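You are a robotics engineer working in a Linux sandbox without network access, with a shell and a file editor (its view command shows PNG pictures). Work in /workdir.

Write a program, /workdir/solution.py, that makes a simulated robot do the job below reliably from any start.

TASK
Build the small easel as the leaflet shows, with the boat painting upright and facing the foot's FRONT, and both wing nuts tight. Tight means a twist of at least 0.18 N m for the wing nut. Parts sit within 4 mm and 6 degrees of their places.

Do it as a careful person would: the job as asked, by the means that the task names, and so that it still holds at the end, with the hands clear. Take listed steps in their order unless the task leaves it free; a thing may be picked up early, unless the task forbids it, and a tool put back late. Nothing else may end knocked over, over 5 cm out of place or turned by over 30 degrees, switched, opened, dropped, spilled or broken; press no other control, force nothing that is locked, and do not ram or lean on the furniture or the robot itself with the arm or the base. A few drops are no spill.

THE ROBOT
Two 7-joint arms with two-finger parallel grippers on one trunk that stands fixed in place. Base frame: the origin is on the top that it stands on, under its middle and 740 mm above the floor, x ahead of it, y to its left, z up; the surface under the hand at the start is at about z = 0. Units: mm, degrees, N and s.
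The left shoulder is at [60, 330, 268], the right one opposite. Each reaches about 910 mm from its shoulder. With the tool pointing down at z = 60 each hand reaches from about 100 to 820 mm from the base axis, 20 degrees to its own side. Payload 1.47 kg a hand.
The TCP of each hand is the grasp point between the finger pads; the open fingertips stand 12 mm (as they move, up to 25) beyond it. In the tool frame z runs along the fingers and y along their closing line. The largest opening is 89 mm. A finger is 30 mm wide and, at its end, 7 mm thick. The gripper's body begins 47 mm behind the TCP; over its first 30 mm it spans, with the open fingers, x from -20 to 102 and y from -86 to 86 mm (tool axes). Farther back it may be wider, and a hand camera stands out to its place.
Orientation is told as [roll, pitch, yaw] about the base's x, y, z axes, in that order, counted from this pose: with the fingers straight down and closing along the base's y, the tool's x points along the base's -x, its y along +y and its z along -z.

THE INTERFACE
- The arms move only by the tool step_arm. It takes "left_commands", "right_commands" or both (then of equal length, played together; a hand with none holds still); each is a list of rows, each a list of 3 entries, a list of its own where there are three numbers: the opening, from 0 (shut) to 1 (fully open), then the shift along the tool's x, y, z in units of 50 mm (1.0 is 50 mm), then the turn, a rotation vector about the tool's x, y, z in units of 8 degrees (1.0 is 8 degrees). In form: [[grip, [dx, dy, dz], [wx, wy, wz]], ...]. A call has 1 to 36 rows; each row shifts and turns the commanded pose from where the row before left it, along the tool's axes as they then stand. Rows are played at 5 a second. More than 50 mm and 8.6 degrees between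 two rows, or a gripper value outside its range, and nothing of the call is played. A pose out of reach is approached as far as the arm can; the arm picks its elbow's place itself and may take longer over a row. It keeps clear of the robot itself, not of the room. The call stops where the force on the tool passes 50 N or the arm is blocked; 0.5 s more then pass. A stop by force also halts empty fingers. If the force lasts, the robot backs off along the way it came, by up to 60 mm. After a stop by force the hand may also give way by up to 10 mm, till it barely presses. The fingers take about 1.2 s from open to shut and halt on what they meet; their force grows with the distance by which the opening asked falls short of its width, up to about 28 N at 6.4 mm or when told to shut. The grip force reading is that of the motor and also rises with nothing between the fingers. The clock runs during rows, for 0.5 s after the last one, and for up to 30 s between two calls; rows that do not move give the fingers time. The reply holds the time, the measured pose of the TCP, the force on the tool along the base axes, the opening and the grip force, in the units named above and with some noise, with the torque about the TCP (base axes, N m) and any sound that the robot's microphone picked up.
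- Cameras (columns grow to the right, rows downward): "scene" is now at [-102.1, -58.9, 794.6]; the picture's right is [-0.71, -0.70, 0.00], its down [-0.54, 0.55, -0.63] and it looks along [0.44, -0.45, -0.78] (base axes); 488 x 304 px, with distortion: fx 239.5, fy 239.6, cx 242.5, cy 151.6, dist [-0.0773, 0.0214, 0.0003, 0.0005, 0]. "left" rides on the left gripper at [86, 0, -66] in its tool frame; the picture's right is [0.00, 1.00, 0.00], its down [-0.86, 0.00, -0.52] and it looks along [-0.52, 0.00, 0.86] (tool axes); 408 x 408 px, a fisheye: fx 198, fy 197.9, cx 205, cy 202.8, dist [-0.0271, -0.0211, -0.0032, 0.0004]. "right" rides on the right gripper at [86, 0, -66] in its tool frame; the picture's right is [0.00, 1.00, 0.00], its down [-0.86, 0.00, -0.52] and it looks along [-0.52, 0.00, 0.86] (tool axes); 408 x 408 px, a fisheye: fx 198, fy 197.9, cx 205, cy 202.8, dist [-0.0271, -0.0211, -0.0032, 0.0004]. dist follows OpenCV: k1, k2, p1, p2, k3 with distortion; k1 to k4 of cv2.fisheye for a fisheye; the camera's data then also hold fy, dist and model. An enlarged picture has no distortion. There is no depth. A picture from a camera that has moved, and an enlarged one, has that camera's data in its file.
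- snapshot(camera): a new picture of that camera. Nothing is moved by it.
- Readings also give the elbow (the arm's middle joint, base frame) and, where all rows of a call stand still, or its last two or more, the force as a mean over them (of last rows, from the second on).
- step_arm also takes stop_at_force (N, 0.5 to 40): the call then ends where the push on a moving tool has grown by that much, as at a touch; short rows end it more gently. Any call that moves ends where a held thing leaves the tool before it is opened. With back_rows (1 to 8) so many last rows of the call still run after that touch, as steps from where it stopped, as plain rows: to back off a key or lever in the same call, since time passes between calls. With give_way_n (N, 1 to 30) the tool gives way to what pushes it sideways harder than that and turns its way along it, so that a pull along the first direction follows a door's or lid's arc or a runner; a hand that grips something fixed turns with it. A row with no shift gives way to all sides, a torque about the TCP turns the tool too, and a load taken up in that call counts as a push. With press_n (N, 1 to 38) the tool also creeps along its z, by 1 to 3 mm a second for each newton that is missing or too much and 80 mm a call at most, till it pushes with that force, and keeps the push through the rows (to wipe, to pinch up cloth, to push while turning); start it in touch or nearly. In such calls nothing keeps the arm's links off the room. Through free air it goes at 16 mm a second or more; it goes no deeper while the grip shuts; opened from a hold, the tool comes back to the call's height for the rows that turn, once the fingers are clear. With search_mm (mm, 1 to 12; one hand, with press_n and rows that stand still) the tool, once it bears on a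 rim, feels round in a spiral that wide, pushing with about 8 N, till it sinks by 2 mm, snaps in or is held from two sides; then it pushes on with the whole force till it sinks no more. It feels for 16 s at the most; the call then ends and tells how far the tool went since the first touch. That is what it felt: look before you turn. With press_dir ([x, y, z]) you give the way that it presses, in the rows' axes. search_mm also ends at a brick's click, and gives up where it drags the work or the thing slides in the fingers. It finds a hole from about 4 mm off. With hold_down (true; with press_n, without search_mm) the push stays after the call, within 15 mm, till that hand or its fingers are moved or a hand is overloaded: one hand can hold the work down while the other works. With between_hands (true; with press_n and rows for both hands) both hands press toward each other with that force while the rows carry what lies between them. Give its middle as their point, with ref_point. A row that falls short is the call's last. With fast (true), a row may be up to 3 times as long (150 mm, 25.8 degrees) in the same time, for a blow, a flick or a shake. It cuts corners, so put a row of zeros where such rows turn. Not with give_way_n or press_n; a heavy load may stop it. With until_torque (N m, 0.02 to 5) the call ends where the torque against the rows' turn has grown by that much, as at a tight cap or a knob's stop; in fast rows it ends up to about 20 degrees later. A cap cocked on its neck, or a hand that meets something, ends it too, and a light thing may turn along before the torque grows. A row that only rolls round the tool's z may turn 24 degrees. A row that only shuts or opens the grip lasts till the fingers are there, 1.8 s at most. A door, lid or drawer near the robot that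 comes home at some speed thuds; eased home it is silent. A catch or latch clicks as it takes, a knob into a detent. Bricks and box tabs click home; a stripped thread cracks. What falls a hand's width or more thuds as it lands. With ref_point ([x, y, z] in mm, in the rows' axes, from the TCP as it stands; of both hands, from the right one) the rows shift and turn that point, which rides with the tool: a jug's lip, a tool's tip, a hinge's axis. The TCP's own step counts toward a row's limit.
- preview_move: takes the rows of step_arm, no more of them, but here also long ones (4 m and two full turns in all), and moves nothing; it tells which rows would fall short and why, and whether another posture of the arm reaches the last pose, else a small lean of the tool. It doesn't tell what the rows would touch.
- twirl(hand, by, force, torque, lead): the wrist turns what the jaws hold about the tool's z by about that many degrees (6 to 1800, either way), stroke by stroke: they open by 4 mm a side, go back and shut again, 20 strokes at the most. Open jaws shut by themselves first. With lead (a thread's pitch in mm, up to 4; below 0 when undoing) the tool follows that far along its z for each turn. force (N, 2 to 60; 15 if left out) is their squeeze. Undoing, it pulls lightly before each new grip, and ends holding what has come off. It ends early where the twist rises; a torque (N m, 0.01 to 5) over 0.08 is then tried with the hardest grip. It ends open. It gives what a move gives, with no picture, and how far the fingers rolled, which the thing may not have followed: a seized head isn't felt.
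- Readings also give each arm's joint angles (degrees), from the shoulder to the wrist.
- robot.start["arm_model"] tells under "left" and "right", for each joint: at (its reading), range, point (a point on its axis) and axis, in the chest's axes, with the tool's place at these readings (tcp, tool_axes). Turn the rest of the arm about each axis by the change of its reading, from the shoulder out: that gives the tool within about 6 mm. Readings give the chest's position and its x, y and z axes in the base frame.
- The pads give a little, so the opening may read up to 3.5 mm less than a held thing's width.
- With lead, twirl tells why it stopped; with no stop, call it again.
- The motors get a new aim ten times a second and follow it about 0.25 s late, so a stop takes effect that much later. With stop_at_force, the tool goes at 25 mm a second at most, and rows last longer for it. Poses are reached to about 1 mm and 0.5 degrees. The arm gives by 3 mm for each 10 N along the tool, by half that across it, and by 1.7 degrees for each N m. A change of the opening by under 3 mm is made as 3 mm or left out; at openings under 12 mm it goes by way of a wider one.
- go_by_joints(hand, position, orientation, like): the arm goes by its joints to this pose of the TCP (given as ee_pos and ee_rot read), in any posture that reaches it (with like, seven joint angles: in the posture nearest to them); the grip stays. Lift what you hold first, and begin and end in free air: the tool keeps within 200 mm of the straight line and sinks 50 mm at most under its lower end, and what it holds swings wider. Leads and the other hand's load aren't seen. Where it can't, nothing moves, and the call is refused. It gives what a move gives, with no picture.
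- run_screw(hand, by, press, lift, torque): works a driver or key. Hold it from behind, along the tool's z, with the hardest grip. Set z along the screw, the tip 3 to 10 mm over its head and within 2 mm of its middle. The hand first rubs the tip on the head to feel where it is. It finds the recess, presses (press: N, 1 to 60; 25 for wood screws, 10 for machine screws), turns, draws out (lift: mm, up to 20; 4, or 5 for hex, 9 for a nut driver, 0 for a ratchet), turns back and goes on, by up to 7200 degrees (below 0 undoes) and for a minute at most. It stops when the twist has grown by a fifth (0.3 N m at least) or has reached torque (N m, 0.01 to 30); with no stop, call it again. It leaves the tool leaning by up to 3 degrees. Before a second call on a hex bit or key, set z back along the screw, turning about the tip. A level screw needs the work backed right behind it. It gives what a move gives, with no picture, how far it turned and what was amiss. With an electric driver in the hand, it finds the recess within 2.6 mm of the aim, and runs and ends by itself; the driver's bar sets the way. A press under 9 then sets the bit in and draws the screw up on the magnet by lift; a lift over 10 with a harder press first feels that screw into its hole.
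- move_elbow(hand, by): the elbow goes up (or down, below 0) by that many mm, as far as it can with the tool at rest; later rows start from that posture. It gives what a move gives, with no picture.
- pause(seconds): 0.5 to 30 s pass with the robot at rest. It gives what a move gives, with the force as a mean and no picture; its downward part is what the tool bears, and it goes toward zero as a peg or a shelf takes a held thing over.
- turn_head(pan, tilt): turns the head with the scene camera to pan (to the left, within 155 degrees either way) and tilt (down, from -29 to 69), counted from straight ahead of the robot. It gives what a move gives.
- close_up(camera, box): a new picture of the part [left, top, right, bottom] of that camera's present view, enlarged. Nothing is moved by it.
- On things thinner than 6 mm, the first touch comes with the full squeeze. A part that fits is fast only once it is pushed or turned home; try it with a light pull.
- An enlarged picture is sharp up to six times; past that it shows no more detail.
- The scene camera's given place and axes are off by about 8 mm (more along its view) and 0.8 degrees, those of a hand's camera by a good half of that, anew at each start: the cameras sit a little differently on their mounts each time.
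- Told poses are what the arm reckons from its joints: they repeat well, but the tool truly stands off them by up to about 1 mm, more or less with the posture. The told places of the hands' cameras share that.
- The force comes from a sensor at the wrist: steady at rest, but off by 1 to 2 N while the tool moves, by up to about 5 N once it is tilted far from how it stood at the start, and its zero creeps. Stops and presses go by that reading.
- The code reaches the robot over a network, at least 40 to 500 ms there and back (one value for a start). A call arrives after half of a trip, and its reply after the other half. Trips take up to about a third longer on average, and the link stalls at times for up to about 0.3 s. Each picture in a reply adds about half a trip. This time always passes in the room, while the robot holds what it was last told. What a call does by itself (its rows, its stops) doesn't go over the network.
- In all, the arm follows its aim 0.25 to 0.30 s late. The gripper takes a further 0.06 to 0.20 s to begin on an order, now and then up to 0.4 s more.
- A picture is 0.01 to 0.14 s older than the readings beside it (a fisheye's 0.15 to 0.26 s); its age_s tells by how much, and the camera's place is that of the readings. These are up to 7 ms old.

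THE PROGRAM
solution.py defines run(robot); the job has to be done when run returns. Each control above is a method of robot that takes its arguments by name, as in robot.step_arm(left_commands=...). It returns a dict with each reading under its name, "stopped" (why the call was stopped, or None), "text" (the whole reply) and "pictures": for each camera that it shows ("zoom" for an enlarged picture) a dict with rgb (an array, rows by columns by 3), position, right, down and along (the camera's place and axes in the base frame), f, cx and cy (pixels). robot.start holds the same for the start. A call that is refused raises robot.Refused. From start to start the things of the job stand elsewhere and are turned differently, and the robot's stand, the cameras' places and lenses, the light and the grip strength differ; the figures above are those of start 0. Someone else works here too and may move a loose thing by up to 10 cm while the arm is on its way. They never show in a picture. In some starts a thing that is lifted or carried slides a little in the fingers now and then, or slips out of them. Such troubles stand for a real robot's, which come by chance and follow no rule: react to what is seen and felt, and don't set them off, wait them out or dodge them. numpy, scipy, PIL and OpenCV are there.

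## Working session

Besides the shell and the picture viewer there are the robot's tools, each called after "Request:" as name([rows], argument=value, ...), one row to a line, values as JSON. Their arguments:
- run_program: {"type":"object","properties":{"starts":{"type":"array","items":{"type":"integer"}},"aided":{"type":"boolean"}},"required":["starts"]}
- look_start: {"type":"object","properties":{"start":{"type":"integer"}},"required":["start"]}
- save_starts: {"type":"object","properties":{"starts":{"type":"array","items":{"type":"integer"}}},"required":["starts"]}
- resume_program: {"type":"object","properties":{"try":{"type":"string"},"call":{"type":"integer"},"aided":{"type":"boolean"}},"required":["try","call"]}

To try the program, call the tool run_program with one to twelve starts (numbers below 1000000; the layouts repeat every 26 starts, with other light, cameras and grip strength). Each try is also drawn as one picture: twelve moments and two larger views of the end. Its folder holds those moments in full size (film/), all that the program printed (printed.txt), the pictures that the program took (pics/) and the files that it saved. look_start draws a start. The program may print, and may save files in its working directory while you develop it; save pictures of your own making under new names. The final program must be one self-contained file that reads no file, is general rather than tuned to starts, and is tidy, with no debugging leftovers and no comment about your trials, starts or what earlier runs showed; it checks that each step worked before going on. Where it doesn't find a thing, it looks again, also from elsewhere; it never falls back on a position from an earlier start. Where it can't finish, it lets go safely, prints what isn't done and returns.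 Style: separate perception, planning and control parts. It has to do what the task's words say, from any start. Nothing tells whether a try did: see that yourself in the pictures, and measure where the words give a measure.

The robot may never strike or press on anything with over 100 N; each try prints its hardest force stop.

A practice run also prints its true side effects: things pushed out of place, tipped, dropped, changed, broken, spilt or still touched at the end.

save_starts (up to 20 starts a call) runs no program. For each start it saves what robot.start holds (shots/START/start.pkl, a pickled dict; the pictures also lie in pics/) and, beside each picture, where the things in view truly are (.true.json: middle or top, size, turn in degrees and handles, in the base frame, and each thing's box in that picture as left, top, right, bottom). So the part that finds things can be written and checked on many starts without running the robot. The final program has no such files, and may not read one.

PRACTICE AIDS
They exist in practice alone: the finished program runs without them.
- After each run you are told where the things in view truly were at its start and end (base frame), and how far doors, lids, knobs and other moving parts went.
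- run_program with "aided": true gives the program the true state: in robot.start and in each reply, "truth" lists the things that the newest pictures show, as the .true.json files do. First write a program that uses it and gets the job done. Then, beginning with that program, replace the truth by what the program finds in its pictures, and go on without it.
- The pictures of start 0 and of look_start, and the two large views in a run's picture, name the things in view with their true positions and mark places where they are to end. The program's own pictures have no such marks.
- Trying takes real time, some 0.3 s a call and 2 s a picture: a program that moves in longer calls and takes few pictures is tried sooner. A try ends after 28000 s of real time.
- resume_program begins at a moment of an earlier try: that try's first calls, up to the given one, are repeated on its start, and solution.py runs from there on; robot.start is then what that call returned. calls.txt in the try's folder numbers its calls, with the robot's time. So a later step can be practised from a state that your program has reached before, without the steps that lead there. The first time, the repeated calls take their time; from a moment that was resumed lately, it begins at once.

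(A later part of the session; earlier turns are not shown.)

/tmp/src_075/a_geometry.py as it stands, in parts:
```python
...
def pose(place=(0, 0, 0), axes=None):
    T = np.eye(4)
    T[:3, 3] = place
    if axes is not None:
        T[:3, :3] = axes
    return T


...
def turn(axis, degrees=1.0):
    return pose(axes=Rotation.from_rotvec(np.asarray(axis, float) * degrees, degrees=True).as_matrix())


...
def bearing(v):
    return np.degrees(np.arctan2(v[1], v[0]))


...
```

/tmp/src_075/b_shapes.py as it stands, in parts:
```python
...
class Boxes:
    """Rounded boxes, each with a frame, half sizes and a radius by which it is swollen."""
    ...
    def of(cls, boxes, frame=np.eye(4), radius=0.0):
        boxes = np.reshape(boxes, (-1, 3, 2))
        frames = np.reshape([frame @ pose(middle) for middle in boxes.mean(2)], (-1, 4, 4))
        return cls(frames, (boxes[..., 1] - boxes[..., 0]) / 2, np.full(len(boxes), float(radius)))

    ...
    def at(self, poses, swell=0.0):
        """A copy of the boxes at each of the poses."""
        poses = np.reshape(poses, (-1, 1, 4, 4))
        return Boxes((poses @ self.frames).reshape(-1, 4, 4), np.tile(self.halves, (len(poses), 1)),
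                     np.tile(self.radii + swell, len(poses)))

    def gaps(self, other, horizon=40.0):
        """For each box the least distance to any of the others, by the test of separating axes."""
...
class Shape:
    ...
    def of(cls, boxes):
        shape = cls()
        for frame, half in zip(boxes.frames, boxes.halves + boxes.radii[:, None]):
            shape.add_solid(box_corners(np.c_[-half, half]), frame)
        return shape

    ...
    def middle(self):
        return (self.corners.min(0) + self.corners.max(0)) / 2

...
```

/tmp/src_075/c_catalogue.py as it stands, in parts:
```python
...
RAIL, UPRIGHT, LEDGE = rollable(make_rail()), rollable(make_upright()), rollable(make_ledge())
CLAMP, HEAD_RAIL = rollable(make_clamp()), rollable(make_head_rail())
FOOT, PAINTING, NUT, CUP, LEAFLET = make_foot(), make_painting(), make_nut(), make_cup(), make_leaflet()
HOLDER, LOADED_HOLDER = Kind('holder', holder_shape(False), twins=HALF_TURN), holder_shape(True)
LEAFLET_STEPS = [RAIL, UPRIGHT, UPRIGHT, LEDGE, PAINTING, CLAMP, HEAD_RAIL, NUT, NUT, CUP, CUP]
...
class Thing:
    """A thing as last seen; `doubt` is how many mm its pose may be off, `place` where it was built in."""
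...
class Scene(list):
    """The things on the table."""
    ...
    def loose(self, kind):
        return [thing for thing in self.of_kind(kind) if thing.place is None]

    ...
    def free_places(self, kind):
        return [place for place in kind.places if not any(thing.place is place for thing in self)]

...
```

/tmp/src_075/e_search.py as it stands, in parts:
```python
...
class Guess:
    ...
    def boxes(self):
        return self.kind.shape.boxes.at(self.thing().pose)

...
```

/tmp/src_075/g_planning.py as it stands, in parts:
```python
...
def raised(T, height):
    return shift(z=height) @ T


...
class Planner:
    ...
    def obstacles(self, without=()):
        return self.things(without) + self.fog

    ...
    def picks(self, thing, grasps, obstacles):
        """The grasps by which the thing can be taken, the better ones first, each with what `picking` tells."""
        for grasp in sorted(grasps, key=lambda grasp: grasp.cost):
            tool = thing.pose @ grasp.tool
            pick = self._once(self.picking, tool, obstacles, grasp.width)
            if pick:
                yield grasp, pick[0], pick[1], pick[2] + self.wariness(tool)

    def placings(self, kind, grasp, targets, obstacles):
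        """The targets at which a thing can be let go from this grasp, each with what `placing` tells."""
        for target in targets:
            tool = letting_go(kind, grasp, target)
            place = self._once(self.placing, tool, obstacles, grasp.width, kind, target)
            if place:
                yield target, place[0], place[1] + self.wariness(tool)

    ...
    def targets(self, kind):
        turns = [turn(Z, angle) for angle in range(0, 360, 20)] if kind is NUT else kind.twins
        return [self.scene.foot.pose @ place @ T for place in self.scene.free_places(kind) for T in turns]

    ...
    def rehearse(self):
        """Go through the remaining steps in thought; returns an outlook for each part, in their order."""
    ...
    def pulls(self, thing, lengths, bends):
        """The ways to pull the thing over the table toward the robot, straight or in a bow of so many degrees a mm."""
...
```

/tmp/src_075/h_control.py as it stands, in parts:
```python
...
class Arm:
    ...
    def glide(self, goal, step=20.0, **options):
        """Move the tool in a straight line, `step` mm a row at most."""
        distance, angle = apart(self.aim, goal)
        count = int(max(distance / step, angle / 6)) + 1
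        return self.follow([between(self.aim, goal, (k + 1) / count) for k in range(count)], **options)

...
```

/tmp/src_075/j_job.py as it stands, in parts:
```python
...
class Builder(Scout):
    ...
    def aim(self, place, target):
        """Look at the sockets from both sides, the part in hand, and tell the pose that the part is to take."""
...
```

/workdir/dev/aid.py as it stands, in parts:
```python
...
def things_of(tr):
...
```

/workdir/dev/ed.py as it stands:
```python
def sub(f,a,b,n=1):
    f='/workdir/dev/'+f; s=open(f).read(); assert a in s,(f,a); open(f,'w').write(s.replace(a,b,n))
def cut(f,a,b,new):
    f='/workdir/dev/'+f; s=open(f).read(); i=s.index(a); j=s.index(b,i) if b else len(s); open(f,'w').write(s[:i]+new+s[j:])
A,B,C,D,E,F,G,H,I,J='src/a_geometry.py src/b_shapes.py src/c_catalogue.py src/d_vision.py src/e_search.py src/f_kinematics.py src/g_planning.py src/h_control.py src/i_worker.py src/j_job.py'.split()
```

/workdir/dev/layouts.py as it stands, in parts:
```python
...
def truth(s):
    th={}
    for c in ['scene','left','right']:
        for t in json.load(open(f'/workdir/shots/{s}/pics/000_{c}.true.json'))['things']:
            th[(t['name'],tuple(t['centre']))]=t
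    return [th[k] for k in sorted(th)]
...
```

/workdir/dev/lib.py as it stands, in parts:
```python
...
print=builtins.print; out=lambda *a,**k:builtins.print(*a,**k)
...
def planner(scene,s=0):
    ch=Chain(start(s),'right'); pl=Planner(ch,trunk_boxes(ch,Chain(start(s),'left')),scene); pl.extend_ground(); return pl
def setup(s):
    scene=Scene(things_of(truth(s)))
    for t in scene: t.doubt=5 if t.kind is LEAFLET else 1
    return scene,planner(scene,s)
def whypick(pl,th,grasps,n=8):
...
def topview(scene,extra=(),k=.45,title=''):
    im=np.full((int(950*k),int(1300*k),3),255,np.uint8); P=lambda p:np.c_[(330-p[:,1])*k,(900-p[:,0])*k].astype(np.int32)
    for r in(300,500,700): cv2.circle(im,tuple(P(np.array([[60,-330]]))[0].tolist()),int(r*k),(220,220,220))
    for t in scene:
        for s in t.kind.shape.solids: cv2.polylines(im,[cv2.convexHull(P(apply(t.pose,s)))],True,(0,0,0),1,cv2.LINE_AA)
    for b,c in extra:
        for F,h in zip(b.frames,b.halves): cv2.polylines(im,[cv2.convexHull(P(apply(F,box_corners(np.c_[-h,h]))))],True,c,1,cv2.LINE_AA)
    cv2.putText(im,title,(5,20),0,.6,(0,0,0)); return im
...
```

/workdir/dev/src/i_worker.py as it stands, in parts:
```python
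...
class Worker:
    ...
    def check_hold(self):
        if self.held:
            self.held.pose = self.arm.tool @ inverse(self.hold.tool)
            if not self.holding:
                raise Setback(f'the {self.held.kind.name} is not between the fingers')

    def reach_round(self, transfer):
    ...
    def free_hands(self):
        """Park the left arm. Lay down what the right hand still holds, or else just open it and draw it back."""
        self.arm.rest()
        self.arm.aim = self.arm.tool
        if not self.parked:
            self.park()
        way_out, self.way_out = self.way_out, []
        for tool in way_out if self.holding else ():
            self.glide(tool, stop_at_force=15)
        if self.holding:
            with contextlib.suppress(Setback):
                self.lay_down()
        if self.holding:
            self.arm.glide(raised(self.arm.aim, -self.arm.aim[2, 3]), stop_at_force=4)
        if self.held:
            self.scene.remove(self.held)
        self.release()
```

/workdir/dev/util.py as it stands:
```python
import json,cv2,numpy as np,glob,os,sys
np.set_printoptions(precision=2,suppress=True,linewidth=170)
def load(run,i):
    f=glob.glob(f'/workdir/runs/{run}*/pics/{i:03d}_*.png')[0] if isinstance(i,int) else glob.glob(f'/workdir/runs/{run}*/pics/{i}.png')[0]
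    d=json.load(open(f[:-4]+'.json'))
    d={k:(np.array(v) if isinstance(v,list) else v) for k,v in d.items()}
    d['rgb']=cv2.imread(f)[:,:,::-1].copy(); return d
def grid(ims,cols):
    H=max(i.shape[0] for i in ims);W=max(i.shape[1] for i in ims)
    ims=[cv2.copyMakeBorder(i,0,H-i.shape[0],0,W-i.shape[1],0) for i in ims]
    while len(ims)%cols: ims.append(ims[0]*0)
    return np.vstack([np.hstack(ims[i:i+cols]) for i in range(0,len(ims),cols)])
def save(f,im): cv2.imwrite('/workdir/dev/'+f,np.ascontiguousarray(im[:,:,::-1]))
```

```bash
cd /workdir/dev; cat > t.py <<'E'
from ed import *
sub(I,'''        if self.holding:
            self.arm.glide(raised(self.arm.aim, -self.arm.aim[2, 3]), stop_at_force=4)
        if self.held:
            self.scene.remove(self.held)
''','''        if self.held:
            if self.arm.opening > 2:
                self.arm.glide(raised(self.arm.aim, -self.arm.aim[2, 3]), stop_at_force=4)
            self.scene.remove(self.held)
''')
E
python t.py; cat tplan.py; cat layouts.py | head -40; cat > t.py <<'E'
from lib import *
ims=[]
for s in range(26):
    scene,pl=setup(s); ims.append(topview(scene,k=.25,title=str(s)))
ims+=[ims[0]*0]*4
cv2.imwrite('lay.png',np.vstack([np.hstack(ims[i:i+6]) for i in range(0,30,6)]))
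E
python t.py
```

```text
from lib import *
import sys
def one(s):
    t0=time.time()
    scene=Scene(things_of(truth(s))); ch=Chain(start(s),'right'); pl=planner(scene,s)
    for t in scene: t.doubt=5 if t.kind is LEAFLET else 1
    foot=scene.foot; foot.doubt=0.5
    out=f'{s:2d} '; q=np.array([20,0,0,90,0,90,20.])
    far=[[],[]]
    def do(tr):
        nonlocal q
        th=tr.thing
        r1=pl.way(q,tr.hover,hand_boxes(tr.opening),pl.obstacles())
        if tr.entry is None:
            d=apart(th.pose,tr.target)[0]; scene.move(th,tr.target); q=ch.solve(raised(tr.target@tr.grasp.tool,55),tr.hover)[0][0]
            return (th.kind.name[:4] if tr.grasp.closes else 'rake')+f'{d:.0f}:{tr.cost:.1f}'+'!'*(r1 is None)
        bulk=hand_boxes(tr.grasp.width)+th.kind.shape.boxes.at(inverse(tr.grasp.tool))
        r2=pl.way(tr.hover,tr.entry,bulk,pl.obstacles([th]),True)
        for k,r in enumerate((pl.way(tr.hover,tr.entry,bulk,pl.obstacles([th])),r2)):
            if r:
                Q=[ch.solve(r[0],tr.hover)[0][0],*r[1]]; P=np.vstack([ch.forward(np.linspace(a,c,20))[0][:,:3,3] for a,c in zip(Q,Q[1:])]); far[k].append(round(pl.beyond(P).max()))
        th.pose=tr.target
        e=pl.escape(letting_go(th.kind,tr.grasp,tr.target),hand_boxes(tr.grasp.width+8),pl.obstacles())
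        q=ch.solve(e,tr.entry)[0][0]
        return f'{th.kind.name[:4]}:{tr.grasp.cost:.0f}/{tr.cost:.1f}'+''.join('!' if r is None else '' for r in(r1,r2))
    def room():
        o=''
        for _ in range(7):
            tr=pl.preparation()
            if tr is None: break
            o+=' ['+do(tr)+']'
        return o
    out+=room()
    for kind in LEAFLET_STEPS:
        tr=pl.next_fitting(kind)
        if tr is None or tr.cost>8: out+=room(); tr=pl.next_fitting(kind)
        if tr is None:
            out+=f' {kind.name[:4]}:FAIL'; th=scene.loose(kind)[0]; th.place=scene.free_places(kind)[0]; th.pose=foot.pose@th.place; continue
        out+=' '+do(tr); tr.thing.place=nearest_place(scene,kind,tr.target); tr.thing.doubt=.5
    return out+f' {time.time()-t0:.0f}s out {sorted(far[0])[-3:]} {sorted(far[1])[-3:]}'
if __name__=='__main__':
    import multiprocessing as mp
    with mp.Pool(2) as p:
        for o in p.imap(one,list(map(int,sys.argv[1:])) or range(26)): print(o,flush=True)
import json,pickle,sys,glob
import numpy as np, cv2
def truth(s):
    th={}
    for c in ['scene','left','right']:
        for t in json.load(open(f'/workdir/shots/{s}/pics/000_{c}.true.json'))['things']:
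            th[(t['name'],tuple(t['centre']))]=t
    return [th[k] for k in sorted(th)]
if __name__=='__main__':
  tiles=[]
  for s in range(26):
    im=np.full((390,330,3),255,np.uint8)
    P=lambda x,y:(int(130-y*0.22*1.0-20),int(300-x*0.22))
    P=lambda x,y:(int(90-y*0.25),int(300-x*0.25))
    cv2.putText(im,str(s),(5,20),0,0.6,(0,0,0),1)
    for y in(330,-330):
        cv2.circle(im,P(60,y),18,(0,0,0),1)
    for t in truth(s):
        c=np.array(t['centre'][:2]);a=np.radians(t['yaw']);sz=t['size']
        l,w=sz[0],sz[1]
        if t['tilt']==90: w=sz[2]
        u=np.array([np.cos(a),np.sin(a)]);v=np.array([-u[1],u[0]])
        pts=np.array([P(*(c+i*l/2*u+j*w/2*v)) for i,j in[(1,1),(1,-1),(-1,-1),(-1,1)]])
        col={'easel foot':(0,0,255),'easel upright':(0,160,0),'easel ledge':(255,0,0),'head rail':(0,160,255),'canvas clamp':(255,0,255),'notched back rail':(160,160,0),'leaflet':(128,128,128)}.get(t['name'],(0,0,0))
        cv2.polylines(im,[pts],True,col,1,cv2.LINE_AA)
        if t['name'] in('easel foot','small boat painting','leaflet'): cv2.line(im,P(*c),P(*(c-v*w*.5-v*30)),col,1)
        if t['tilt'] not in (0,) and t['name']!='easel upright': cv2.circle(im,P(*c),2,(0,0,255),-1)
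    tiles.append(im[60:330])
    cv2.putText(tiles[-1],str(s),(5,20),0,0.6,(0,0,0),1)
    print(s,[(t['name'][:12],t['tilt']) for t in truth(s) if t['tilt']!=0 and t['name']!='easel upright'],len(truth(s)), [t['size'] for t in truth(s) if t['name'] in('easel foot','small boat painting','easel ledge')],set(t['name'] for t in truth(s))-set(t['name'] for t in truth(0)))
  while len(tiles)%6: tiles.append(tiles[0]*0)
  cv2.imwrite('/workdir/dev/lay.png',np.vstack([np.hstack(tiles[i:i+6]) for i in range(0,len(tiles),6)]))
```

View /workdir/dev/lay.png

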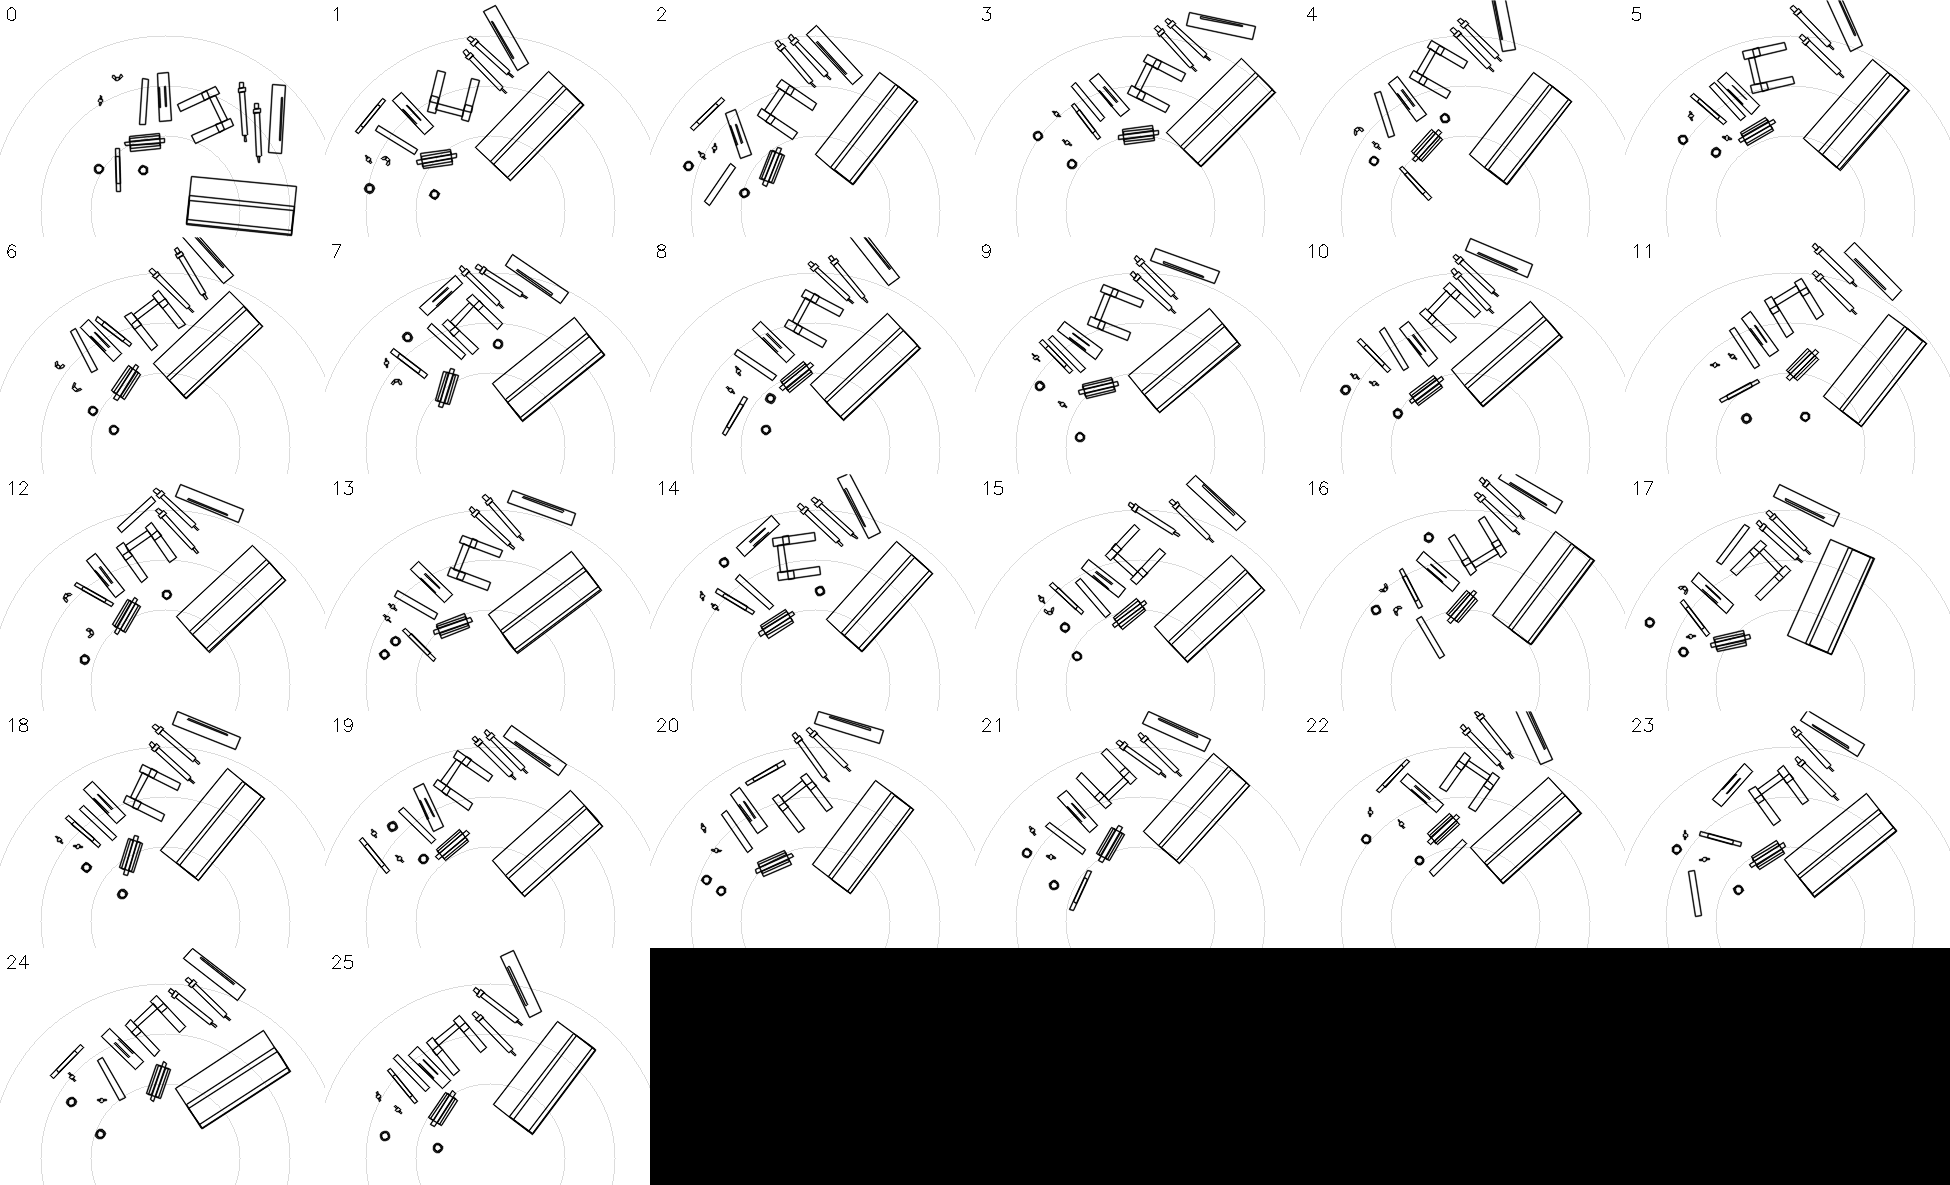

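```bash
cd /workdir/dev; cat > synth.py <<'E'
from lib import *
_L={}
def lay(s):
    if s not in _L:
        th=things_of(truth(s)); _L[s]=th,np.mean([t.middle for t in th],0)*[1,1,0]
    return _L[s]
def synth(n):
    """a mix of the known layouts"""
    r=np.random.default_rng(n); base=r.integers(1,26); off=lay(base)[1]+np.r_[r.normal(0,8,2),0]
    while True:
        scene=Scene(); ok=True
        for kind in [LEAFLET,FOOT,UPRIGHT,UPRIGHT,LEDGE,HOLDER,CLAMP,HEAD_RAIL,RAIL,NUT,NUT,CUP,CUP]:
            for _ in range(60):
                th,o=lay(r.integers(1,26)); c=[t for t in th if t.kind is kind]; t=c[r.integers(len(c))]
                m=t.middle*[1,1,0]; yaw=r.uniform(0,360) if kind in(FOOT,NUT,CUP) and r.random()<.6 else r.normal(0,4)
                if kind in (LEDGE,CLAMP,HEAD_RAIL,RAIL) and r.random()<.4: yaw+=180
                M=pose(m-o+off+np.r_[r.normal(0,7,2),0])@turn(Z,yaw)@pose(-m)
                new=[Thing(kind,M@t.pose)]+[Thing(PAINTING,M@p.pose) for p in th if p.kind is PAINTING and kind is HOLDER]
                if any(np.linalg.norm(x.middle[:2]-[60,-330])>(845 if kind is LEDGE else 765) or np.linalg.norm(x.middle[:2]-[60,-330])<130 for x in new): continue
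                if not scene or min(x.kind.shape.boxes.at(x.pose).gaps(sum((y.kind.shape.boxes.at(y.pose) for y in scene),Boxes.of([]))).min() for x in new)>16:
                    scene+=new; break
            else: ok=False; break
        if ok: return scene
if __name__=='__main__':
    for s in range(26):
        th,o=lay(s); sc=Scene(th)
        g=[(t.kind.shape.boxes.at(t.pose).gaps(sum((y.kind.shape.boxes.at(y.pose) for y in sc if y is not t and {y.kind,t.kind}!={HOLDER,PAINTING}),Boxes.of([]))).min()) for t in sc]
        print(s,o.round(),'gap %.0f'%min(g),{t.kind.name[:5]:round(np.linalg.norm(t.middle[:2]-[60,-330])) for t in sorted(sc,key=lambda t:np.linalg.norm(t.middle[:2]-[60,-330])) if t.kind in(LEDGE,FOOT,UPRIGHT)})
    ims=[topview(synth(n),k=.25,title=str(n)) for n in range(100,118)]
    cv2.imwrite('lay.png',np.vstack([np.hstack(ims[i:i+6]) for i in range(0,18,6)]))
E
python synth.py; sed -i 's/scene=Scene(things_of(truth(s))); ch=Chain(start(s),.right.); pl=planner(scene,s)/scene=Scene(things_of(truth(s))) if s<100 else __import__("synth").synth(s); ch=Chain(start(s%26),"right"); pl=planner(scene,s%26)/' tplan.py; grep -n synth tplan.py
```

```text
0 [ 370. -356.    0.] gap 22 {'foot': 414, 'uprig': 502, 'ledge': 577}
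1 [ 392. -107.    0.] gap 19 {'foot': 479, 'uprig': 611, 'ledge': 692}
2 [ 373. -114.    0.] gap 27 {'foot': 417, 'uprig': 609, 'ledge': 624}
3 [ 484. -272.    0.] gap 25 {'foot': 510, 'uprig': 708, 'ledge': 805}
4 [ 457. -192.    0.] gap 19 {'foot': 572, 'uprig': 682, 'ledge': 784}
5 [ 501. -201.    0.] gap 16 {'foot': 575, 'uprig': 734, 'ledge': 798}
6 [ 458. -191.    0.] gap 17 {'foot': 508, 'uprig': 701, 'ledge': 789}
7 [ 492. -204.    0.] gap 22 {'foot': 496, 'uprig': 662, 'ledge': 698}
8 [ 429. -240.    0.] gap 25 {'foot': 515, 'uprig': 684, 'ledge': 804}
9 [ 442. -174.    0.] gap 16 {'foot': 548, 'uprig': 679, 'ledge': 746}
10 [ 453. -160.    0.] gap 21 {'foot': 540, 'uprig': 687, 'ledge': 769}
11 [ 457. -330.    0.] gap 36 {'foot': 557, 'uprig': 747, 'ledge': 777}
12 [ 483. -224.    0.] gap 17 {'foot': 531, 'uprig': 699, 'ledge': 744}
13 [ 418. -167.    0.] gap 21 {'foot': 489, 'uprig': 666, 'ledge': 734}
14 [ 500. -199.    0.] gap 22 {'foot': 515, 'uprig': 667, 'ledge': 734}
15 [ 452. -245.    0.] gap 18 {'foot': 518, 'uprig': 682, 'ledge': 785}
16 [ 512. -282.    0.] gap 27 {'foot': 555, 'uprig': 755, 'ledge': 818}
17 [ 429. -106.    0.] gap 20 {'foot': 469, 'uprig': 605, 'ledge': 718}
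18 [ 466. -188.    0.] gap 26 {'foot': 515, 'uprig': 707, 'ledge': 779}
19 [ 475. -159.    0.] gap 16 {'foot': 572, 'uprig': 679, 'ledge': 705}
20 [ 468. -156.    0.] gap 25 {'foot': 475, 'uprig': 687, 'ledge': 787}
21 [ 462. -167.    0.] gap 30 {'foot': 586, 'uprig': 670, 'ledge': 772}
22 [ 531. -245.    0.] gap 24 {'foot': 555, 'uprig': 755, 'ledge': 807}
23 [ 440. -190.    0.] gap 19 {'foot': 504, 'uprig': 692, 'ledge': 772}
24 [ 448. -232.    0.] gap 31 {'foot': 529, 'uprig': 658, 'ledge': 761}
25 [ 383. -154.    0.] gap 17 {'foot': 470, 'uprig': 605, 'ledge': 706}
5:    scene=Scene(things_of(truth(s))) if s<100 else __import__("synth").synth(s); ch=Chain(start(s%26),"right"); pl=planner(scene,s%26)
```

View /workdir/dev/lay.png

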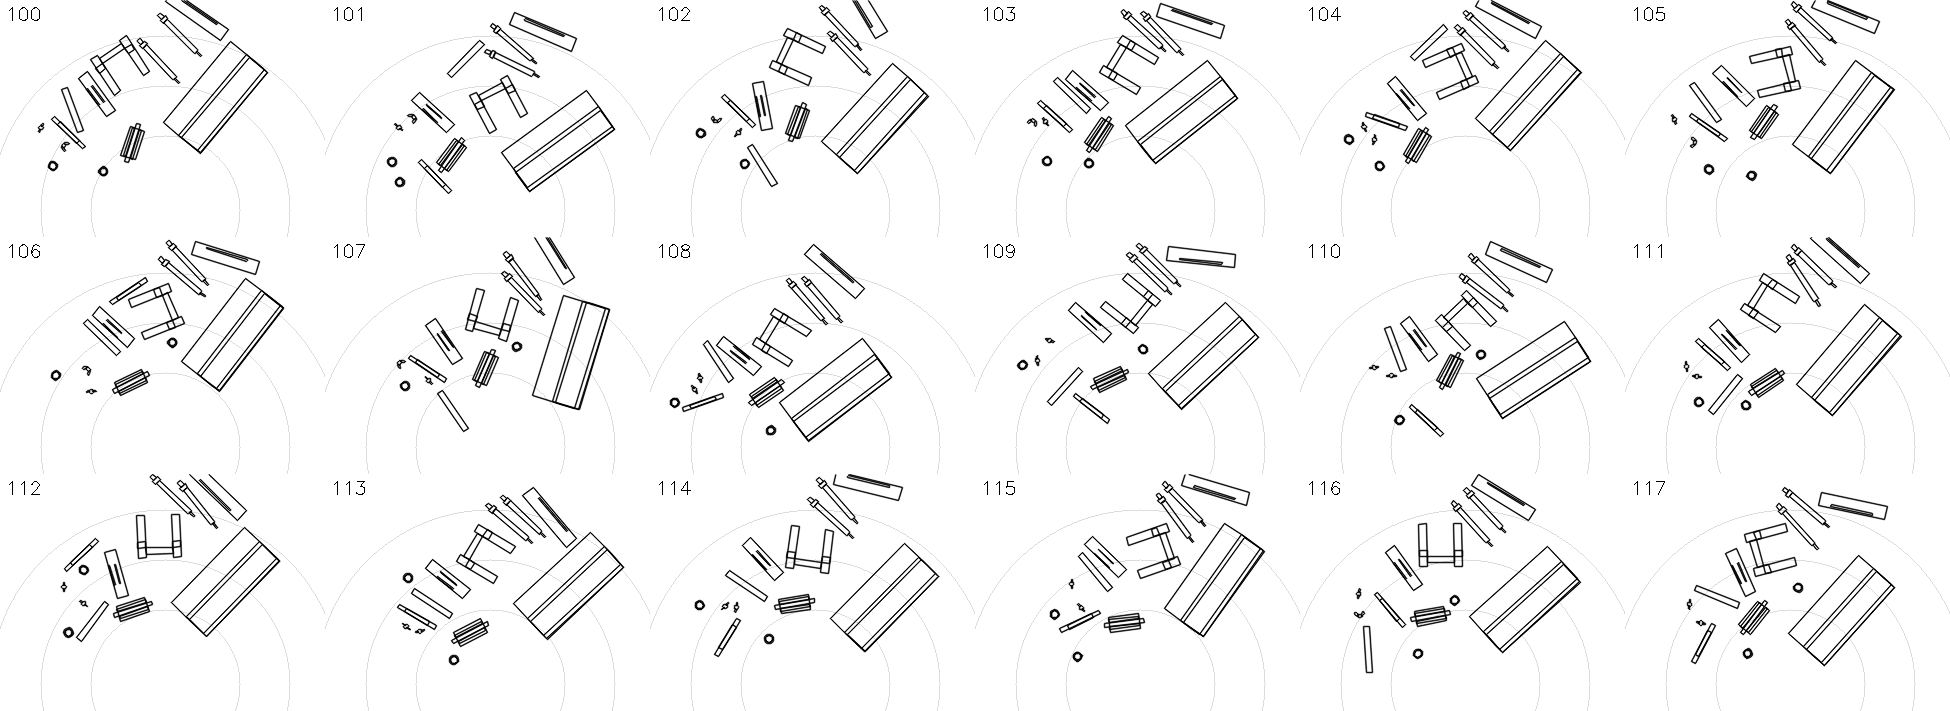

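```bash
cd /workdir/dev; sed -i 's/(845 if kind is LEDGE else 765)/(825 if kind is LEDGE else 600 if kind is FOOT else 760)/' synth.py; export OMP_NUM_THREADS=1 OPENBLAS_NUM_THREADS=1; timeout 3400 python tplan.py $(seq 100 139) > tplan.syn 2>&1; cut -c1-250 tplan.syn
```

```text
Still running in the background as job /tmp/bash_jobs.1000/a6eadbe3c69e (pid 16569).
```

```bash
cd /workdir/dev; cut -c1-250 tplan.syn
```

```text
100  [rake30:5.3] [ledg:2/2.7] back:0/0.3 upri:0/0.3 upri:0/0.3 ledg:0/1.3 pain:1/1.5 canv:0/0.1 head:0/0.1 wing:0/0.2 wing:0/0.6 dipp:1/1.4 dipp:1/1.7 71s out [-91, -28, -7] [-91, -46, -28]
101  [back:7/7.1] [rake30:2.8] [wing:0/3.2] back:0/0.8 upri:1/1.3 upri:1/1.7 ledg:0/1.1 pain:1/1.9 canv:0/0.3 head:0/0.2 wing:0/0.4 wing:0/0.5 dipp:1/1.3 dipp:1/1.4 105s out [-51, -37, -29] [-51, -37, -30]
102  [rake30:3.8] [ledg:4/11.1] [wing:0/5.8] back:0/0.1 upri:0/0.9 upri:0/1.9 ledg:0/1.6 pain:1/1.4 canv:0/1.1 head:0/0.1 wing:0/0.3 wing:0/1.0 dipp:1/1.3 dipp:1/1.4 75s out [-78, -61, 12] [-78, -61, -32]
103  [wing:0/3.2] back:0/0.1 upri:0/2.5 upri:3/3.8 [rake90:6.3] ledg:0/0.9 pain:1/1.4 canv:0/1.2 head:0/0.2 wing:0/0.5 wing:0/1.1 dipp:1/1.3 dipp:2/3.0 113s out [-57, -34, -30] [-57, -45, -34]
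104  back:0/0.1 upri:0/0.3 upri:0/0.4 [rake90:7.4] ledg:0/1.0 pain:1/1.7 canv:0/4.9 head:4/4.3 wing:0/0.6 wing:0/1.0 dipp:1/1.9 [foot42:1.6] dipp:1/1.3 145s out [-25, -25, -12] [-25, -24, -12]
105  [wing:0/3.6] back:0/0.1 upri:0/0.3 upri:0/0.4 [rake120:8.5] ledg:0/1.1 pain:1/1.4 canv:0/4.3 head:0/0.1 wing:0/0.5 wing:0/0.6 dipp:1/1.4 [foot42:2.3] dipp:1/1.7 186s out [-73, -63, -24] [-73, -63, -24]
106  [wing:0/3.2] [dipp:0/0.1] back:0/2.3 upri:0/0.3 upri:0/0.4 ledg:FAIL pain:1/1.8 canv:0/3.8 head:0/0.1 wing:0/0.7 wing:0/0.9 dipp:1/1.9 [foot42:0.9] dipp:1/1.6 309s out [-68, -44, -36] [-68, -44, -36]
107  [rake30:4.6] [ledg:2/2.6] [back:1/1.0] [wing:0/6.1] back:0/0.2 upri:1/4.1 upri:4/7.3 ledg:0/1.0 pain:1/1.4 canv:0/0.4 head:3/4.3 wing:0/0.4 wing:0/0.9 dipp:1/1.2 dipp:1/1.3 125s out [-28, -25, -24] [-43, -42, -31]
```

```bash
cd /workdir/dev; cat > t.py <<'E'
from lib import *
import synth,sys
n=int(sys.argv[1])
scene=synth.synth(n); pl=planner(scene,n%26)
for t in scene: t.doubt=5 if t.kind is LEAFLET else 1
foot=scene.foot
for kind in LEAFLET_STEPS[:3]:
    th=scene.loose(kind)[0]; th.place=scene.free_places(kind)[0]; th.pose=foot.pose@th.place
L=scene.loose(LEDGE)[0]
print('ledge',L.middle.round(),np.linalg.norm(L.middle[:2]-[60,-330]),'foot',foot.middle.round(),bearing(foot.pose[:3,0]))
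o=pl.rehearse()
print({t.kind.name:round(v.cost,1) for t,v in o.items()})
ob=pl.obstacles([L])
print('picks',[(round(g.cost,1),round(e,1)) for g,_,_,e in itertools.islice(pl.picks(L,LEDGE.grasps+LEDGE.carries,ob),6)])
print('pull picks',[(g.closes,round(g.cost,1),round(e,1)) for g,_,_,e in itertools.islice(pl.picks(L,LEDGE.pulls,ob),8)])
print('placings',[(g.cost,round(e,1)) for g in LEDGE.grasps for _,_,e in pl.placings(LEDGE,g,pl.targets(LEDGE),ob)])
P=list(pl.pulls(L,range(30,220,30),(0,.4,-.4))); print(len(P),'pulls')
cv2.imwrite('o.png',topview(scene,[(LEDGE.shape.boxes.at(p.target)[:1],(0,0,255)) for p in P[::3]],k=.7))
whypick(pl,L,LEDGE.pulls,14)
E
python t.py 106; cut -c1-250 tplan.syn | tail -n +9
```

```text
ledge [ 815. -573.   10.] 793.295680075593 foot [ 601. -297.   22.] 21.929345176516716
{'ledge': inf, 'painting': np.float64(1.8), 'canvas clamp': np.float64(3.8), 'head rail': np.float64(0.1), 'wing nut': inf, 'dipper cup': inf}
picks []
pull picks [(False, 2.1, np.float64(2.0)), (False, 2.7, np.float64(1.5)), (False, 3.1, np.float64(2.1)), (False, 3.1, np.float64(1.9)), (False, 3.7, np.float64(4.7)), (False, 4.1, np.float64(2.0)), (False, 4.7, np.float64(4.6))]
placings [(0.0, np.float64(4.5)), (0.0, np.float64(0.9)), (9, np.float64(3.7)), (9, np.float64(0.1))]
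0 pulls
  pick 1.5 [ 0. 41. 28.] lean 30 None [(4.4, 'table', 4), (40.0, 'back rail', 0)] [-18.  81.   0.  17.  -0. 103. 180.] False [-40.]
  pick 1.5 [ 0. 41. 28.] lean -30 None [(4.4, 'table', 0), (40.0, 'back rail', 0)] [-18.  81.   0.  17.  -0. 102.  -0.] False [-40.]
  pick 1.5 [  0. -41.  28.] lean 30 None [(4.4, 'table', 4), (40.0, 'back rail', 0)] [-18.  84.   0.  25.   0.  41.  -0.] True [-48.]
  pick 1.5 [  0. -41.  28.] lean -30 None [(4.4, 'table', 0), (40.0, 'back rail', 0)] [-18.  84.   0.  26.   0.  40. 180.] True [-47.]
  pick 1.5 [60.  0. 24.] lean 0 None [(3.1, 'table', 0), (40.0, 'back rail', 0)] [-13.  68.   0.  43.  -0.  66.  94.] False [14.]
  pick 1.5 [60.  0. 24.] lean 0 None [(3.1, 'table', 0), (40.0, 'back rail', 0)] [-13.  68.   0.  43.  -0.  66. -86.] False [14.]
  pick 2.1 [ 0. 39. 28.] lean 42 None [(4.2, 'table', 0), (40.0, 'back rail', 0)] [-18.  85.   0.  13.  -0. 104. 180.] False [-49.]
  pick 2.1 [ 0. 39. 28.] lean -42 None [(0.3, 'table', 11), (40.0, 'back rail', 0)] [-18.  84.   0.  14.  -0. 104.  -0.] False [-47.]
  pick 2.1 [  0. -39.  28.] lean 42 2.0 [(4.2, 'table', 0), (40.0, 'back rail', 0)] [-18.  71.   0.  57.   1.  10.  -1.] True [-11.]
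  pick 2.1 [  0. -39.  28.] lean -42 None [(0.3, 'table', 11), (40.0, 'back rail', 0)] [-18.  71.   0.  57.   1.  10. 179.] True [-11.]
  pick 2.5 [25. 41. 28.] lean 30 None [(4.4, 'table', 4), (40.0, 'back rail', 0)] [ -16.   81.    0.   17.    1.  102. -178.] False [-32.]
  pick 2.5 [25. 41. 28.] lean -30 None [(4.4, 'table', 0), (40.0, 'back rail', 0)] [-16.  81.   0.  17.   1. 102.   2.] False [-32.]
  pick 2.5 [ 25. -41.  28.] lean 30 None [(4.4, 'table', 4), (40.0, 'back rail', 0)] [-16.  85.   0.  23.  -1.  41.   2.] True [-41.]
  pick 2.5 [ 25. -41.  28.] lean -30 None [(4.4, 'table', 0), (40.0, 'back rail', 0)] [ -16.   86.    0.   23.   -1.   42. -178.] True [-42.]
```

View /workdir/dev/o.png

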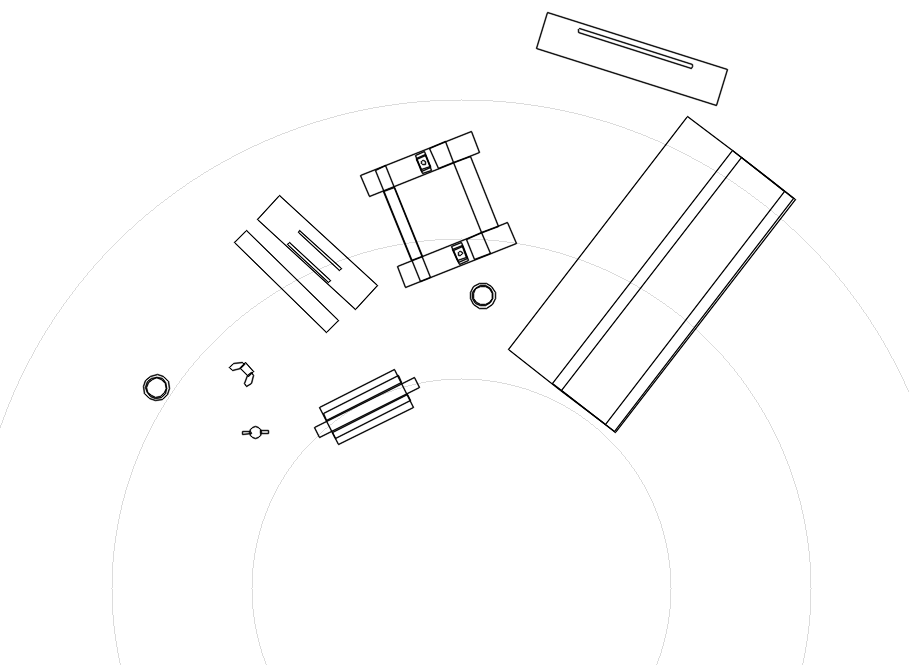

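```bash
cd /workdir/dev; cut -c1-250 tplan.syn | tail -n +9 | sed 's/ out .*//'
```

```text
108  back:FAIL upri:FAIL upri:FAIL ledg:FAIL pain:FAIL canv:FAIL head:FAIL wing:FAIL wing:FAIL dipp:FAIL dipp:FAIL 694s
109  back:0/1.8 upri:0/0.7 upri:4/5.1 [rake120:5.8] ledg:0/0.9 pain:1/2.0 canv:0/0.2 head:0/0.2 wing:0/0.4 wing:0/0.9 dipp:1/1.2 dipp:1/1.4 91s
110  back:3/4.5 upri:0/1.1 upri:2/3.1 [rake60:2.5] ledg:0/0.9 pain:1/1.3 canv:0/0.2 head:0/0.1 wing:0/0.3 wing:0/0.8 dipp:1/1.2 dipp:1/1.4 72s
111  [rake30:3.3] [ledg:2/2.3] back:0/0.2 upri:0/0.7 upri:0/1.5 ledg:0/0.9 pain:1/2.1 canv:0/3.4 head:0/0.7 wing:0/0.5 wing:0/0.9 dipp:1/1.3 dipp:2/3.1 65s
112  [rake30:6.0] [ledg:2/3.4] back:0/0.1 upri:2/5.7 upri:0/5.9 ledg:0/1.0 pain:1/1.8 canv:0/0.3 head:0/0.2 wing:0/0.7 wing:0/0.9 dipp:1/1.3 dipp:1/1.4 75s
113  back:0/0.2 upri:0/0.5 upri:0/0.9 ledg:0/1.0 pain:1/2.7 canv:0/0.2 head:0/0.2 wing:0/0.4 wing:0/0.9 dipp:1/1.3 dipp:1/2.1 34s
114  back:0/0.2 upri:1/3.9 upri:0/7.6 [rake120:9.9] ledg:0/1.3 pain:1/1.8 canv:2/4.2 head:0/0.2 wing:0/0.3 wing:0/0.3 dipp:1/1.3 dipp:1/1.4 88s
115  [wing:0/4.7] back:0/1.1 upri:0/0.4 upri:0/1.4 ledg:FAIL pain:1/2.1 canv:0/3.5 head:0/0.2 wing:0/0.3 wing:0/0.9 dipp:1/3.6 [foot42:0.9] dipp:1/2.5 137s
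116  [wing:0/2.4] back:0/0.3 upri:1/3.5 upri:1/7.1 [rake60:2.5] ledg:0/1.4 pain:1/1.9 canv:1/1.2 head:0/0.2 wing:0/0.3 wing:0/0.5 dipp:1/1.3 dipp:1/1.4 100s
117  back:0/0.2 upri:0/0.3 upri:0/0.4 [rake60:2.5] ledg:0/1.1 pain:1/1.6 canv:0/0.1 head:0/0.1 wing:0/0.3 wing:0/0.5 dipp:1/1.3 [foot42:1.6] dipp:1/1.6 121s
118  [ledg:3/4.1] [wing:0/3.3] [wing:0/3.5] back:0/0.1 upri:0/0.3 upri:0/0.5 ledg:0/0.9 pain:1/1.3 canv:0/4.2 head:0/0.2 wing:0/0.8 wing:0/0.9 dipp:1/1.3 dipp:1/2.1 74s
119  [wing:0/6.9] back:0/0.3 upri:0/0.3 upri:0/0.4 ledg:FAIL pain:2/3.3 canv:0/0.1 head:0/1.9 wing:0/0.5 wing:0/0.9 dipp:1/1.5 dipp:1/3.0 67s
120  back:0/0.2 upri:0/0.9 upri:0/1.8 ledg:0/2.4 pain:1/1.7 canv:1/2.0 head:0/0.1 wing:0/0.2 wing:0/1.0 dipp:1/1.3 dipp:1/1.4 33s
multiprocessing.pool.RemoteTraceback: 
"""
Traceback (most recent call last):
  File "/workdir/dev/tplan.py", line 33, in one
    out+=room()
         ~~~~^^
  File "/workdir/dev/tplan.py", line 31, in room
    o+=' ['+do(tr)+']'
            ~~^^^^
  File "/workdir/dev/tplan.py", line 24, in do
    q=ch.solve(e,tr.entry)[0][0]
      ~~~~~~~~^^^^^^^^^^^^
  File "/workdir/dev/src/f_kinematics.py", line 46, in solve
    twist = Rotation.from_matrix(goals[busy, :3, :3] @ tools[:, :3, :3].transpose(0, 2, 1)).as_rotvec()
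                                 ~~~~~~~~~~~~~~~~~~~~^~~~~~~~~~~~~~~~~~~~~~~~~~~~~~~~~~~~~
TypeError: unsupported operand type(s) for *: 'NoneType' and 'float'
"""

The above exception was the direct cause of the following exception:

Traceback (most recent call last):
  File "/workdir/dev/tplan.py", line 44, in <module>
    for o in p.imap(one,list(map(int,sys.argv[1:])) or range(26)): print(o,flush=True)
             ~~~~~~^^^^^^^^^^^^^^^^^^^^^^^^^^^^^^^^^^^^^^^^^^^^^^
TypeError: unsupported operand type(s) for *: 'NoneType' and 'float'
```

```bash
cd /workdir/dev; sed -i 's/q=ch.solve(e,tr.entry)\[0\]\[0\]/q=tr.entry if e is None else ch.solve(e,tr.entry)[0][0]/; s/p.imap(/p.imap_unordered(/' tplan.py; export OMP_NUM_THREADS=1 OPENBLAS_NUM_THREADS=1; for n in 115 119 108; do python t.py $n | head -5; cp o.png o$n.png; done; python -c "
import cv2,numpy as np
cv2.imwrite('o.png',np.hstack([cv2.imread(f'o{n}.png')[:520,150:850] for n in (115,119,108)]))"; (timeout 3400 python tplan.py $(seq 121 159) > tplan.syn2 2>&1 &)
```

```text
ledge [ 797. -674.   10.] 813.1194609669288 foot [ 591. -384.   22.] 19.22915124940988
{'ledge': inf, 'painting': np.float64(2.1), 'canvas clamp': np.float64(3.5), 'head rail': np.float64(0.2), 'wing nut': inf, 'dipper cup': inf}
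picks []
pull picks [(False, 2.1, np.float64(4.4)), (False, 3.1, np.float64(2.9)), (False, 3.7, np.float64(1.2)), (False, 4.1, np.float64(0.5)), (False, 4.7, np.float64(1.4))]
placings [(0.0, np.float64(3.7)), (0.0, np.float64(0.9)), (9, np.float64(2.8)), (9, np.float64(0.1))]
ledge [ 789. -674.   10.] 806.4236387603967 foot [ 580. -425.   22.] -167.3005259987574
{'ledge': inf, 'painting': np.float64(3.4), 'canvas clamp': np.float64(0.1), 'head rail': np.float64(1.9), 'wing nut': inf, 'dipper cup': np.float64(3.0)}
picks []
pull picks [(False, 2.1, np.float64(0.8)), (False, 2.7, np.float64(0.8)), (False, 3.1, np.float64(0.2)), (False, 3.1, np.float64(3.3)), (False, 3.7, np.float64(1.0)), (False, 3.7, np.float64(1.3)), (False, 4.1, np.float64(0.4)), (False, 4.7, np.float64(1.4))]
placings [(0.0, np.float64(0.9)), (9, np.float64(0.1)), (9, np.float64(3.9))]
ledge [ 762. -408.   10.] 706.6084618599324 foot [ 498. -197.   22.] 148.78600012818944
{'ledge': inf, 'painting': inf, 'canvas clamp': inf, 'head rail': inf, 'wing nut': inf, 'dipper cup': inf}
picks []
pull picks []
placings []
```

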